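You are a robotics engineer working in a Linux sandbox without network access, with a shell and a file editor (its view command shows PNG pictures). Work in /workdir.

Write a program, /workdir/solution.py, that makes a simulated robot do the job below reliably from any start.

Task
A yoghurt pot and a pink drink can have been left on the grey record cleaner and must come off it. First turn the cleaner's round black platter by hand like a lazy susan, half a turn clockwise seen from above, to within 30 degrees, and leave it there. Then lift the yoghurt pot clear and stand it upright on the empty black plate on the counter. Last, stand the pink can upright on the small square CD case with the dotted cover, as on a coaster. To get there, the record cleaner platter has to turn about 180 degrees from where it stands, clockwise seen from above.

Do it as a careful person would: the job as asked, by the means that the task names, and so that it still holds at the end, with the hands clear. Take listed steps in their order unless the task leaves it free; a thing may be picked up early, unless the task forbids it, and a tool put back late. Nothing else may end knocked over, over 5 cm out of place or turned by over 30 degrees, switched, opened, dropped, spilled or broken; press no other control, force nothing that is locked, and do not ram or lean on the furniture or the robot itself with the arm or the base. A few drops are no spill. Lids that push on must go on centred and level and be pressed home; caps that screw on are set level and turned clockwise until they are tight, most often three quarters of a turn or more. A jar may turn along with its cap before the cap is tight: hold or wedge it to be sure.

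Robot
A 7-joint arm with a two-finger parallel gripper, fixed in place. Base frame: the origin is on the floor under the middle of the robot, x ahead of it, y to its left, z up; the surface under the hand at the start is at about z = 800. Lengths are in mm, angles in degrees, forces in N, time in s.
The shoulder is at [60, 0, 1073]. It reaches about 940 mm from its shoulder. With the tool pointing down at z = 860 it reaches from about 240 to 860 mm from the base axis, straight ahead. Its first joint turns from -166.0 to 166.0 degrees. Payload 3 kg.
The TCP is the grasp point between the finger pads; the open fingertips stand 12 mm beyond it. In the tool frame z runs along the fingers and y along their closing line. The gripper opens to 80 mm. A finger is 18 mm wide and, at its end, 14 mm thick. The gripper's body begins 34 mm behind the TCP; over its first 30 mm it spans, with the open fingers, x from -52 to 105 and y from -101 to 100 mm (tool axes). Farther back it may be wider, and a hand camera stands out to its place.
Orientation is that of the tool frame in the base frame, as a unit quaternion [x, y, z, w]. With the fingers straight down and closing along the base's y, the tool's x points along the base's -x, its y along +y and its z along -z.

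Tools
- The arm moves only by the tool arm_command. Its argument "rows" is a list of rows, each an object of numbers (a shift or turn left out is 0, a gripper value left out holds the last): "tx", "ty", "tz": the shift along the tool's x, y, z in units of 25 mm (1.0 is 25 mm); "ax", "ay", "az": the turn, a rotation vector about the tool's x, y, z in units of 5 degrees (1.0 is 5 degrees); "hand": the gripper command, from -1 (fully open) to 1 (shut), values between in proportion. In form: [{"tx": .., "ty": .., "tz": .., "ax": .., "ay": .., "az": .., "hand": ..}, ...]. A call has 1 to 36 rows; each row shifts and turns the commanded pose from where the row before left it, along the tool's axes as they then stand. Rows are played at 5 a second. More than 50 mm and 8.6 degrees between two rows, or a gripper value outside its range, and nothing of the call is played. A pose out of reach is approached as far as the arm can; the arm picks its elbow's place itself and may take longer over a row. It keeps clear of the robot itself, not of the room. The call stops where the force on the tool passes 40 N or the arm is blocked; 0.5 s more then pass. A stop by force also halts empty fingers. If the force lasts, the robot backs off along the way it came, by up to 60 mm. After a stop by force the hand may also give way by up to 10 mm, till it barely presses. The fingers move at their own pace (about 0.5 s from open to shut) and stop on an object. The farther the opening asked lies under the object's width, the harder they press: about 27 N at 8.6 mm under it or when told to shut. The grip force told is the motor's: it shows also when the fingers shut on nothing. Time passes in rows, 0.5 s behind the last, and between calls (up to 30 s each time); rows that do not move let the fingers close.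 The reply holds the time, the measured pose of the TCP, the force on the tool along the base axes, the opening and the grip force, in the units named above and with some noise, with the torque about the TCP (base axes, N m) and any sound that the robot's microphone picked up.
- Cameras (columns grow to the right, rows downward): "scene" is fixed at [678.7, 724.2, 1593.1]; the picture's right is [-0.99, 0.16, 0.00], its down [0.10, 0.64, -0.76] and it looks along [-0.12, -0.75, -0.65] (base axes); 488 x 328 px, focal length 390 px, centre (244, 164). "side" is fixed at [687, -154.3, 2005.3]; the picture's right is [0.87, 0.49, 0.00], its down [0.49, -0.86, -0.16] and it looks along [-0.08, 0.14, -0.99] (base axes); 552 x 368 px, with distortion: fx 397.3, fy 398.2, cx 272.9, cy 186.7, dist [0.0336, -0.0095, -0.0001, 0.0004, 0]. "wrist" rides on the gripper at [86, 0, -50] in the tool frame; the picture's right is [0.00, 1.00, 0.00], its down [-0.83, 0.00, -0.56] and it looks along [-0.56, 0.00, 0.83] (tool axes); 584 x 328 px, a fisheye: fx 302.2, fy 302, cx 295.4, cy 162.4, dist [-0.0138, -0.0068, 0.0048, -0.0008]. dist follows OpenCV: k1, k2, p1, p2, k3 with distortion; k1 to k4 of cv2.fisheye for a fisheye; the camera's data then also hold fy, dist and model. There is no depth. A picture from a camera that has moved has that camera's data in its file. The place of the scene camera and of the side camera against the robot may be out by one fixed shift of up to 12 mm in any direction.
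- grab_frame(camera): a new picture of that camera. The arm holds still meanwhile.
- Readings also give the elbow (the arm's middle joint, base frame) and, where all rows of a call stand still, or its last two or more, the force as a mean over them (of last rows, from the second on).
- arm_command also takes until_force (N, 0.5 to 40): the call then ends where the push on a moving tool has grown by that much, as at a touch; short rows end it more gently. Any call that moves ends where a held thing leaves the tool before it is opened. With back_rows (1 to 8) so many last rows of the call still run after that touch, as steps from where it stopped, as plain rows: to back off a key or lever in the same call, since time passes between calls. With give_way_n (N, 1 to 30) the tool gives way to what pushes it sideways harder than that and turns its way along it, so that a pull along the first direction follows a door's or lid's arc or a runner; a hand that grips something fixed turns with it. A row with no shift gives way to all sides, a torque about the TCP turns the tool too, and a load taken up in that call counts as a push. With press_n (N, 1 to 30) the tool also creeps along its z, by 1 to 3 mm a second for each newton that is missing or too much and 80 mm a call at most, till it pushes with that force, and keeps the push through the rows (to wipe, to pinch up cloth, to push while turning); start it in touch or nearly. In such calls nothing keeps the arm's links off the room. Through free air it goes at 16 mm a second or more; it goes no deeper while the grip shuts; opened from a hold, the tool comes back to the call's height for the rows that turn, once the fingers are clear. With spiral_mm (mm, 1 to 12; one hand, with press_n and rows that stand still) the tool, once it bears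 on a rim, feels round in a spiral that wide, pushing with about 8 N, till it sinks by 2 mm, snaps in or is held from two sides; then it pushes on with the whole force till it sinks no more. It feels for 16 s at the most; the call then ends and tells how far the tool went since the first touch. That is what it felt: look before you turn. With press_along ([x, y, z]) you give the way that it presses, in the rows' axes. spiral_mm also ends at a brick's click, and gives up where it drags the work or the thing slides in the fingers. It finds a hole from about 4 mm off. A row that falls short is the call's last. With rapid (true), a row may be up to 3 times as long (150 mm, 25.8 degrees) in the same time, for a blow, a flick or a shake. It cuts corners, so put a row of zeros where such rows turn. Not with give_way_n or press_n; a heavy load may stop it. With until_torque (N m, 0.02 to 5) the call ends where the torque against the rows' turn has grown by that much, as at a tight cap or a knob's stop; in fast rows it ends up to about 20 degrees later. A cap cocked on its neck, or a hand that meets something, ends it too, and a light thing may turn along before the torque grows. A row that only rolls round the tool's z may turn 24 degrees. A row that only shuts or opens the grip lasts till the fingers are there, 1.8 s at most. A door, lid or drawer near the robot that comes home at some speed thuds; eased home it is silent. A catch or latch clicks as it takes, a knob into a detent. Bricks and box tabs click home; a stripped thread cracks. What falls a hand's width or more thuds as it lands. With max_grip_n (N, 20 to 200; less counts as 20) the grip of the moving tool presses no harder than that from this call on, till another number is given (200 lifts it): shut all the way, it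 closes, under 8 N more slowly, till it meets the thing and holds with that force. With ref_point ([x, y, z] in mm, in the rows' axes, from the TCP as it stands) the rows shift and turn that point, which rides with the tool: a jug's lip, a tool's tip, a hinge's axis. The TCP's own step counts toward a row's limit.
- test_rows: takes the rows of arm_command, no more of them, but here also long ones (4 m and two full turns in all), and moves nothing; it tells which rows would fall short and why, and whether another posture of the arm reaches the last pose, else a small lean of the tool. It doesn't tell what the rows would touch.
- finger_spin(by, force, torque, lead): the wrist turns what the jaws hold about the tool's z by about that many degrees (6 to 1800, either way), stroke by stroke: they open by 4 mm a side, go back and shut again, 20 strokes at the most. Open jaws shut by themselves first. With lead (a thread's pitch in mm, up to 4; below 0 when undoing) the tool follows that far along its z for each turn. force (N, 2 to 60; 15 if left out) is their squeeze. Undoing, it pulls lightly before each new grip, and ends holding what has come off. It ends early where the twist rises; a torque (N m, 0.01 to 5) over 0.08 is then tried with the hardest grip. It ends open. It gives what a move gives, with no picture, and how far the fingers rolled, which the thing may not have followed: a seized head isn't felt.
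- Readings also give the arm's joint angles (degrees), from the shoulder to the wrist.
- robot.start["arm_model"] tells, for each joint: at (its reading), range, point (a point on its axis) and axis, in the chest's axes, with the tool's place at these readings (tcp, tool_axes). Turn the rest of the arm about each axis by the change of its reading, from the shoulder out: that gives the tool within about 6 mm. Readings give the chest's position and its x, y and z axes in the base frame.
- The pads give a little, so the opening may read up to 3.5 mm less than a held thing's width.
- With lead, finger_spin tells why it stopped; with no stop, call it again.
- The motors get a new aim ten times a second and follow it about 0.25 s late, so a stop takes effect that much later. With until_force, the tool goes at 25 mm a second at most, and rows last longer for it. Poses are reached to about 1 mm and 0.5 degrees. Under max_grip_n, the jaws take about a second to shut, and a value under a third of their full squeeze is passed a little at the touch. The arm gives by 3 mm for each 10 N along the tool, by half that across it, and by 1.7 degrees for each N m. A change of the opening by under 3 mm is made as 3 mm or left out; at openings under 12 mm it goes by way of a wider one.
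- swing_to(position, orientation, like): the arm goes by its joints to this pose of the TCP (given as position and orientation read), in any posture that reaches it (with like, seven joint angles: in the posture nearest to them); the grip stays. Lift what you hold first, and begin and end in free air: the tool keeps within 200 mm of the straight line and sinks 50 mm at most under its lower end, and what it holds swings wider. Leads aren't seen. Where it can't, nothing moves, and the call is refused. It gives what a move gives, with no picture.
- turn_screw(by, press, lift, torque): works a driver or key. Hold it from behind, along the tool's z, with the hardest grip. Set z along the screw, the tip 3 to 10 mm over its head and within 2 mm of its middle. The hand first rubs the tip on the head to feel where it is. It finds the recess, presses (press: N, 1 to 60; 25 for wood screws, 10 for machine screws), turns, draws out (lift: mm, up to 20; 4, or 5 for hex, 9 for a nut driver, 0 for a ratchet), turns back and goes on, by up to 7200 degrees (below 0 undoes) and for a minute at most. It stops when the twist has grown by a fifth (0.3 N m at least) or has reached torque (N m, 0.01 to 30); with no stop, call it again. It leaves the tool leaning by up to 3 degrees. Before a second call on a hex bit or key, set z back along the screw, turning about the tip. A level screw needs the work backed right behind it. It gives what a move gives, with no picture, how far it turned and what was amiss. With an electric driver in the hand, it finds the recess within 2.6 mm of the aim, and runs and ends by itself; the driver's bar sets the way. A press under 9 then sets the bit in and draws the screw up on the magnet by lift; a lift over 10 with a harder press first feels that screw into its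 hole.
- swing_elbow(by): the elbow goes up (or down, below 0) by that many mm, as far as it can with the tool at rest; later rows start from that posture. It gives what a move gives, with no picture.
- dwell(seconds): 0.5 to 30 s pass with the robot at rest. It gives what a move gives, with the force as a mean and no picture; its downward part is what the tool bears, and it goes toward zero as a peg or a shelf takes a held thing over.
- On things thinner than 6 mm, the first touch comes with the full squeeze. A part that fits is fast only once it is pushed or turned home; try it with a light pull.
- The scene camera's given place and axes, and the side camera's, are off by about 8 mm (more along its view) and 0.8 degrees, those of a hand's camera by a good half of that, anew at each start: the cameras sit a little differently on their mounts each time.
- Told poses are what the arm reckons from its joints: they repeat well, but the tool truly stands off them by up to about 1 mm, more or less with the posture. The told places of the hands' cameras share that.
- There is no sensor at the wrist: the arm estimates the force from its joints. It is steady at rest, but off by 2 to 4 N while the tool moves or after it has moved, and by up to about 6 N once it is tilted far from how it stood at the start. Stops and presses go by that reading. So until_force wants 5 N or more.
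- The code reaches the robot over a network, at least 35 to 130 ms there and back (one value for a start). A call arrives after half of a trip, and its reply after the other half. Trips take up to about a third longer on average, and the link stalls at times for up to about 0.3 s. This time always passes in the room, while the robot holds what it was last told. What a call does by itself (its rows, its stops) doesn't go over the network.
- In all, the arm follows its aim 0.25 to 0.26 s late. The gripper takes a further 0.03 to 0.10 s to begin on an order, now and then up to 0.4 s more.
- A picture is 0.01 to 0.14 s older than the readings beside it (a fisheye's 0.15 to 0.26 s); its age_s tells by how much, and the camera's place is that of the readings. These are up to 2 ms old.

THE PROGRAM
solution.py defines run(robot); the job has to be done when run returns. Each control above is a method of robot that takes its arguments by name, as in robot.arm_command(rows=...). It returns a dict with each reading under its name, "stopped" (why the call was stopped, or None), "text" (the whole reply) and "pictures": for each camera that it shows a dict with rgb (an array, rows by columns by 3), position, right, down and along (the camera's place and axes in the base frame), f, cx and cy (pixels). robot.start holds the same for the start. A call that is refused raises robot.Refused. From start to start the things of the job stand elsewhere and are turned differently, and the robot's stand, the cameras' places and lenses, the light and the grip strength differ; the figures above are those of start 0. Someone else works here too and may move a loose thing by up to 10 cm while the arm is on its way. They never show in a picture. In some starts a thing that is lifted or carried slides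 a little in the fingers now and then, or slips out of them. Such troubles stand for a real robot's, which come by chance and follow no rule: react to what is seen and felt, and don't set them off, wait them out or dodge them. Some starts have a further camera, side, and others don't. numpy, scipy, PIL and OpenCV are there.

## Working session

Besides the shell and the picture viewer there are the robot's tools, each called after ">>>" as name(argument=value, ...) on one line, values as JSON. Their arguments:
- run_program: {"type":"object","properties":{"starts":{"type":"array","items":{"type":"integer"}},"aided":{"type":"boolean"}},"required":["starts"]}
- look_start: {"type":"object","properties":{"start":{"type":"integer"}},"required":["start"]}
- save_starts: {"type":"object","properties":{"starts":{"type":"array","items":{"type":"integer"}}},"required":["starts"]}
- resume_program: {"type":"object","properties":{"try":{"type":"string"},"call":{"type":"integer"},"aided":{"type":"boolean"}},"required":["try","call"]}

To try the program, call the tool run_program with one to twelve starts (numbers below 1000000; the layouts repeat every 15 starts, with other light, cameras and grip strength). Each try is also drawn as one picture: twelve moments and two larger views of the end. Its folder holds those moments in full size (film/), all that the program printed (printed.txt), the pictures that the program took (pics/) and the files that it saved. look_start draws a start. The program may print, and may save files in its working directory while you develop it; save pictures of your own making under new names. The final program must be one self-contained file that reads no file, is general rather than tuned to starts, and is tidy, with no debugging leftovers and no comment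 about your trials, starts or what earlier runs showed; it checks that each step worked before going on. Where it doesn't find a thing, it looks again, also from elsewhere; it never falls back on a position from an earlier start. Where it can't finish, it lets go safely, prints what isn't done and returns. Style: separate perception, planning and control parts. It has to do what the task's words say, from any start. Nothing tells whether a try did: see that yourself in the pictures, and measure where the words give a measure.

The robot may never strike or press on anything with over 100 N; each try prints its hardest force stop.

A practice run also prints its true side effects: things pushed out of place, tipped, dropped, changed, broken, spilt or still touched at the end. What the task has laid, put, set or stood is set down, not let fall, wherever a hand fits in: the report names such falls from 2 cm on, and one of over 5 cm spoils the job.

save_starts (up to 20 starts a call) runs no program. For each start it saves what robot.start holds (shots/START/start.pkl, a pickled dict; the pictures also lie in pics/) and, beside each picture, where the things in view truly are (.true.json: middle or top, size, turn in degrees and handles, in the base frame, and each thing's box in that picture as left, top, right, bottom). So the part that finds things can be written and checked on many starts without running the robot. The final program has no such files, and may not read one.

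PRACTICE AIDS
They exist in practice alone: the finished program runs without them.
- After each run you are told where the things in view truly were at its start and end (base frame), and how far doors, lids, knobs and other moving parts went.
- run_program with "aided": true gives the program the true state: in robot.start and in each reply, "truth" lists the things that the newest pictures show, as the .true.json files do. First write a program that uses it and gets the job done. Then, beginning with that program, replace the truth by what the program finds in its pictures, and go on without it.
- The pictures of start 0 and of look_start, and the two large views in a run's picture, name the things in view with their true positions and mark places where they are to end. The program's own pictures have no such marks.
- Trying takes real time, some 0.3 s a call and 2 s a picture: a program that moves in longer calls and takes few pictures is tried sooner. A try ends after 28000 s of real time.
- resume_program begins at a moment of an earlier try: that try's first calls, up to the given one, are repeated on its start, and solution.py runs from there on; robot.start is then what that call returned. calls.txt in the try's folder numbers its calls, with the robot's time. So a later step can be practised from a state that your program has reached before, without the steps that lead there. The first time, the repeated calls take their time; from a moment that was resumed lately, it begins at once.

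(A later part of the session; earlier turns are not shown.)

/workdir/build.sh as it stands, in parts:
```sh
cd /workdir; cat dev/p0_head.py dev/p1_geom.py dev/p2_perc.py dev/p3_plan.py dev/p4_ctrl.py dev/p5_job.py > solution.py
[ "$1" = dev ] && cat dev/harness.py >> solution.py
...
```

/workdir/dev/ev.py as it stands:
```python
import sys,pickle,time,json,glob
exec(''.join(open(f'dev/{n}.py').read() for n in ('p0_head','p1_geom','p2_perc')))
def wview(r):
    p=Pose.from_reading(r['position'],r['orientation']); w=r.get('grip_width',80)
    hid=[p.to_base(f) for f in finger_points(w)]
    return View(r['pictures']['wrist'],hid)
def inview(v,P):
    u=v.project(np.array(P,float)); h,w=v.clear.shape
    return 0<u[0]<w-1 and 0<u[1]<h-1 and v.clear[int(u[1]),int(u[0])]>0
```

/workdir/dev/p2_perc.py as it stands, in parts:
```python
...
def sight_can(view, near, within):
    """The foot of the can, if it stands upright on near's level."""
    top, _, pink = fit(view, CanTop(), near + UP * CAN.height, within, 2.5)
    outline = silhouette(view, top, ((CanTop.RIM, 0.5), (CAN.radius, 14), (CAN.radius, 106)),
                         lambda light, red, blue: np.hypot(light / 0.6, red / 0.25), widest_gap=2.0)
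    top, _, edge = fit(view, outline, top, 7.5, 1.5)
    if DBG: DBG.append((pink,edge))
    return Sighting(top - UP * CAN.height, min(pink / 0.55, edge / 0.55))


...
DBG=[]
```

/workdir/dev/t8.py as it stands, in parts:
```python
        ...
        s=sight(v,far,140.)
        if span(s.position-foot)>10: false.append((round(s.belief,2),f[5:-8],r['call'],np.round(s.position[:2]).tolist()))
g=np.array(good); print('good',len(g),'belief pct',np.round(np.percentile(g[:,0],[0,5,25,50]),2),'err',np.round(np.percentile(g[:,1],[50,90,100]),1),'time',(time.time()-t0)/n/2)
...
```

```bash
cd /workdir && sed -e 's/^rng=/DBG.append(0); T=[];Fs=[]\nrng=/' -e 's/        if vis:/        (T if e<7 else Fs).append(DBG[-1]+(vis,))\n        if vis:/' -e 's/        if span(s.position-foot)>10: false/        if span(s.position-foot)>10: Fs.append(DBG[-1]+(0,))\n        if span(s.position-foot)>10: false/' dev/t8.py > dev/t8b.py; cat >> dev/t8b.py <<'E'
T=np.array(T);Fs=np.array(Fs); T=T[T[:,2]>0]
print('true lowest pink',np.round(T[np.argsort(T[:,0])[:8],:2],2).tolist()); print('true lowest edge',np.round(T[np.argsort(T[:,1])[:8],:2],2).tolist())
print('false top pink',np.round(Fs[np.argsort(-Fs[:,0])[:10],:2],2).tolist()); print('false top edge',np.round(Fs[np.argsort(-Fs[:,1])[:6],:2],2).tolist())
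E
python3 dev/t8b.py can | tail -4
```

```text
true lowest pink [[0.59, 0.75], [0.61, 0.71], [0.63, 0.72], [0.64, 0.91], [0.65, 0.73], [0.68, 0.92], [0.68, 0.73], [0.68, 0.95]]
true lowest edge [[0.78, 0.6], [0.71, 0.63], [0.76, 0.69], [0.74, 0.69], [0.81, 0.7], [0.61, 0.71], [0.73, 0.71], [0.92, 0.71]]
false top pink [[0.69, 0.28], [0.63, 0.3], [0.6, 0.52], [0.49, 0.37], [0.42, 0.53], [0.41, 0.53], [0.41, 0.18], [0.4, 0.24], [0.4, 0.25], [0.38, 0.24]]
false top edge [[0.35, 0.64], [0.23, 0.62], [0.34, 0.54], [0.42, 0.53], [0.41, 0.53], [0.14, 0.52]]
```

```bash
cd /workdir && grep -E "^[0-9]+ arm" runs/007_start1/trace.txt | sed -E 's/ F \[[^]]*\]//' | cut -c1-120 | head -34; python3 - <<'E'
import pickle
L=pickle.load(open('runs/007_start1/log.pkl','rb')); m=L[0]['arm_model']; print(m['range'], m['at']); print(L[0].keys())
E
```

```text
1 arm 15  t 4.3 [331.2, 149.2, 1216.1] w 80.1 q [45, -37, -12, 130, -5, 99, 8]  
3 arm 17  t 8.4 [648.9, 195.2, 1209.2] w 80.1 q [42, 15, -25, 80, -1, 90, -69]  
5 arm 19  t 12.9 [635.1, 331.3, 1221.1] w 80.1 q [48, 14, -17, 83, -12, 75, -119]  
7 arm 22  t 18.0 [580.4, -127.8, 1180.9] w 80.1 q [28, -26, -39, 135, -30, 35, -159]  
9 arm 20  t 22.7 [675.1, 276.1, 1201.8] w 80.1 q [55, 3, -31, 108, 2, 35, -182]  
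11 arm 3  t 32.3 [675.1, 276.0, 1201.8] w 0.0 q [55, 3, -31, 108, 2, 35, -182]  
12 arm 19  t 36.7 [719.2, 233.6, 1200.7] w 0.0 q [49, 34, -41, 59, 8, 91, -100]  
14 arm 11  t 40.6 [769.1, 178.1, 1176.1] w 0.0 q [38, 43, -41, 49, 15, 92, -106]  
15 arm 10  t 43.2 [768.8, 179.1, 957.3] w 0.0 q [45, 45, -40, 80, 18, 61, -106]  
16 arm 10 {'until_force': 6.0} t 45.6 [768.5, 178.0, 945.4] w 0.0 q [45, 46, -39, 80, 17, 60, -106] stopped in row 9: TO
17 arm 36 {'press_n': 8.0} t 53.3 [628.6, 367.7, 945.5] w 0.0 q [69, 44, -50, 89, 46, 72, 47]  
18 arm 7 {'press_n': 8.0} t 55.3 [672.5, 399.2, 945.4] w 0.0 q [64, 51, -50, 78, 51, 72, 73]  
19 arm 6  t 57.1 [672.3, 399.3, 956.0] w 0.0 q [64, 50, -50, 77, 50, 73, 74]  
20 arm 5  t 58.7 [672.3, 399.4, 959.9] w 0.0 q [64, 50, -50, 77, 50, 73, 74]  
21 arm 16  t 62.5 [666.8, 317.7, 1201.6] w 0.0 q [52, 38, -52, 55, 43, 104, 65]  
23 arm 3  t 64.4 [666.8, 317.9, 1201.5] w 80.1 q [52, 38, -52, 55, 43, 104, 65]  
24 arm 22  t 69.7 [649.1, 236.6, 1109.5] w 80.1 q [72, 15, -55, 103, 15, 61, -10]  
26 arm 6  t 71.7 [650.3, 236.0, 1039.4] w 80.1 q [69, 20, -51, 108, 19, 53, -13]  
28 arm 5  t 73.4 [648.9, 236.2, 1039.3] w 80.1 q [70, 20, -53, 109, 20, 52, -13]  
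29 arm 11 {'until_force': 8.0} t 76.2 [656.0, 238.9, 984.4] w 80.1 q [66, 25, -48, 110, 26, 47, -16]  
30 arm 3  t 77.6 [656.0, 238.9, 984.6] w 59.0 q [66, 25, -48, 110, 25, 47, -16]  
31 arm 7  t 79.6 [655.5, 238.9, 1010.2] w 58.8 q [67, 23, -50, 109, 23, 49, -15]  
32 arm 33  t 86.9 [372.4, 53.7, 990.3] w 58.8 q [60, -49, -53, 159, -34, 68, -122]  
34 arm 8  t 89.2 [373.3, 52.3, 898.4] w 58.8 q [66, -36, -68, 163, -41, 48, -123]  
36 arm 9  t 91.8 [371.8, 55.0, 883.8] w 58.8 q [69, -33, -71, 164, -42, 45, -122]  
38 arm 16 {'until_force': 6.0} t 95.5 [371.7, 54.6, 859.2] w 58.8 q [75, -28, -79, 164, -42, 38, -123] stopped in row 15
39 arm 3  t 96.9 [371.8, 54.7, 859.2] w 79.9 q [75, -28, -79, 164, -42, 38, -123]  
40 arm 8  t 99.0 [378.7, 52.7, 913.6] w 79.9 q [65, -38, -66, 162, -40, 52, -123]  
41 arm 7  t 101.0 [378.4, 52.3, 1003.1] w 79.9 q [60, -49, -52, 156, -34, 70, -123]  
43 arm 22  t 106.5 [721.8, 238.5, 1138.5] w 79.9 q [136, -23, -113, 111, -53, 20, -143]  
45 arm 6  t 108.4 [722.1, 240.3, 1067.0] w 79.9 q [147, -26, -127, 112, -67, 13, -130]  
47 arm 8  t 111.2 [722.8, 240.2, 1136.5] w 79.9 q [136, -24, -113, 111, -54, 20, -142]  
49 arm 6  t 113.1 [722.0, 239.4, 1067.0] w 79.9 q [145, -27, -126, 112, -67, 14, -131]  
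51 arm 8  t 116.0 [722.1, 239.8, 1137.4] w 79.9 q [136, -24, -113, 111, -53, 20, -144]  
[[-164.0, 164.0], [-99.0, 99.0], [-164.0, 164.0], [6.0, 174.0], [-164.0, 164.0], [-33.0, 179.0], [-209.0, 119.0]] [46.23, -17.4, 1.83, 117.98, 0.51, 79.47, 47.91]
dict_keys(['stopped', 'text', 'time', 'position', 'orientation', 'force', 'wrist_torque', 'grip_width', 'grip_force', 'joint angles', 'elbow', 'chest position', 'chest axes', 'truth', 'pictures', 'arm_model'])
```

```bash
cd /workdir && python3 - <<'E'
p='dev/p2_perc.py'; s=open(p).read()
s=s.replace("    if DBG: DBG.append((pink,edge))\n","").replace("DBG=[]\n","").replace("min(pink / 0.55, edge / 0.55)","pink * edge / 0.37")
open(p,'w').write(s)
E
cat > solution.py <<'E'
def run(robot):
    def show(t,r): print(t, r['time'], r['position'], r['joint angles'], r['elbow'], r['stopped'], r['text'][:200].split('\n')[0])
    show('start', robot.start)
    show('elbow', robot.swing_elbow(by=200))
    show('elbow', robot.swing_elbow(by=200))
    r=robot.arm_command(rows=[{}]); show('row', r)
E
```

```text
(no output)
```

>>> resume_program(try="runs/007_start1", call=41)

```text
start 1: the program ran to its end; ended at 104 s after 3 calls; force stops 0; side effects: none; picture: runs/012_start1/film.png
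truly, at the start (base frame, mm): record cleaner platter middle [718.0, 290.0, 924.0], turned to -0.0 degrees (shut 0.0, open 360.0); yoghurt pot middle [778.0, 342.0, 966.0], turned -160.0 degrees; side plate middle [371.0, 55.0, 810.0], turned 87.0 degrees; drink can middle [675.0, 325.0, 989.0], turned -96.0 degrees; compact disc case middle [812.0, -301.0, 805.0], turned -164.0 degrees; record cleaner vacuum button middle [550.0, 170.0, 913.0], slid to -0.0 (shut 0.0, open 2.0); velvet record brush middle [350.0, 400.0, 816.0], turned 80.0 degrees; record cleaner fluid button middle [550.0, 130.0, 913.0], slid to -0.0 (shut 0.0, open 2.0); record cleaner turn button middle [550.0, 90.0, 913.0], slid to -0.0 (shut 0.0, open 2.0)
truly, at the end (base frame, mm): record cleaner platter middle [718.0, 290.0, 924.0], turned to 181.6 degrees (shut 0.0, open 360.0); yoghurt pot middle [372.0, 55.0, 840.0], turned 157.0 degrees; side plate middle [371.0, 55.0, 810.0], turned 87.0 degrees; drink can middle [760.0, 254.0, 989.0], turned 82.0 degrees; compact disc case middle [812.0, -301.0, 805.0], turned -164.0 degrees; record cleaner fluid button middle [550.0, 130.0, 913.0], slid to -0.0 (shut 0.0, open 2.0); record cleaner vacuum button middle [550.0, 170.0, 913.0], slid to -0.0 (shut 0.0, open 2.0); disc polisher crank middle [492.0, -165.0, 850.0], turned to 0.0 degrees (shut 0.0, open 360.0); record cleaner velvet lips middle [681.0, 65.0, 935.0], slid to -0.0 (shut 0.0, open 4.0); disc polisher middle [570.0, -160.0, 820.0], turned -90.0 degrees; disc polisher lid middle [619.0, -160.0, 842.0], turned to -0.0 degrees (shut 0.0, open 105.0); record cleaner suction arm middle [745.0, 65.0, 948.0], turned to 0.0 degrees (shut 0.0, open 50.0); velvet record brush middle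 [350.0, 400.0, 816.0], turned 80.0 degrees; record cleaner middle [700.0, 240.0, 867.0], turned -90.0 degrees; boxed record set middle [423.0, 40.0, 584.0], turned -90.0 degrees; boxed record set middle [430.0, 9.0, 584.0], turned -90.0 degrees
truly, parts that move: record cleaner platter turns from 0 (shut) to 360 (open) degrees: -0 at the start, -0 to 182 on the way, 181.6 at the end; record cleaner vacuum button slides from 0 (shut) to 2 (open) mm: -0 at the start, -0 to -0 on the way, -0 at the end; record cleaner fluid button slides from 0 (shut) to 2 (open) mm: -0 at the start, -0 to -0 on the way, -0 at the end; record cleaner turn button slides from 0 (shut) to 2 (open) mm: -0 at the start, -0 to -0 on the way, -0 at the end; record cleaner power button slides from 0 (shut) to 2 (open) mm: -0 at the start, -0 to -0 on the way, -0 at the end; record cleaner velvet lips slides from 0 (shut) to 4 (open) mm: -0 at the start, -0 to -0 on the way, -0 at the end; record cleaner suction arm turns from 0 (shut) to 50 (open) degrees: 0 at the start, 0 to 0 on the way, 0 at the end; disc polisher lid turns from 0 (shut) to 105 (open) degrees: -0 at the start, -0 to -0 on the way, -0 at the end
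start 101.0 [378.6, 52.3, 1003.4] [60.3, -49.1, -52.2, 156.5, -33.5, 69.8, -122.8] [15.0, -210.8, 1317.9] None time: 101.0
elbow 102.7 [378.3, 52.4, 1003.6] [20.9, -32.3, -13.6, 158.5, -3.7, 60.3, -148.2] [-27.0, -54.1, 1383.0] None time: 102.7
elbow 103.6 [378.4, 52.4, 1003.8] [21.0, -32.3, -13.7, 158.5, -3.8, 60.3, -148.1] [-27.1, -55.0, 1382.8] None time: 103.6
row 104.4 [378.4, 52.4, 1003.8] [21.0, -32.3, -13.7, 158.5, -3.8, 60.3, -148.1] [-27.1, -55.0, 1382.8] None time: 104.4
```

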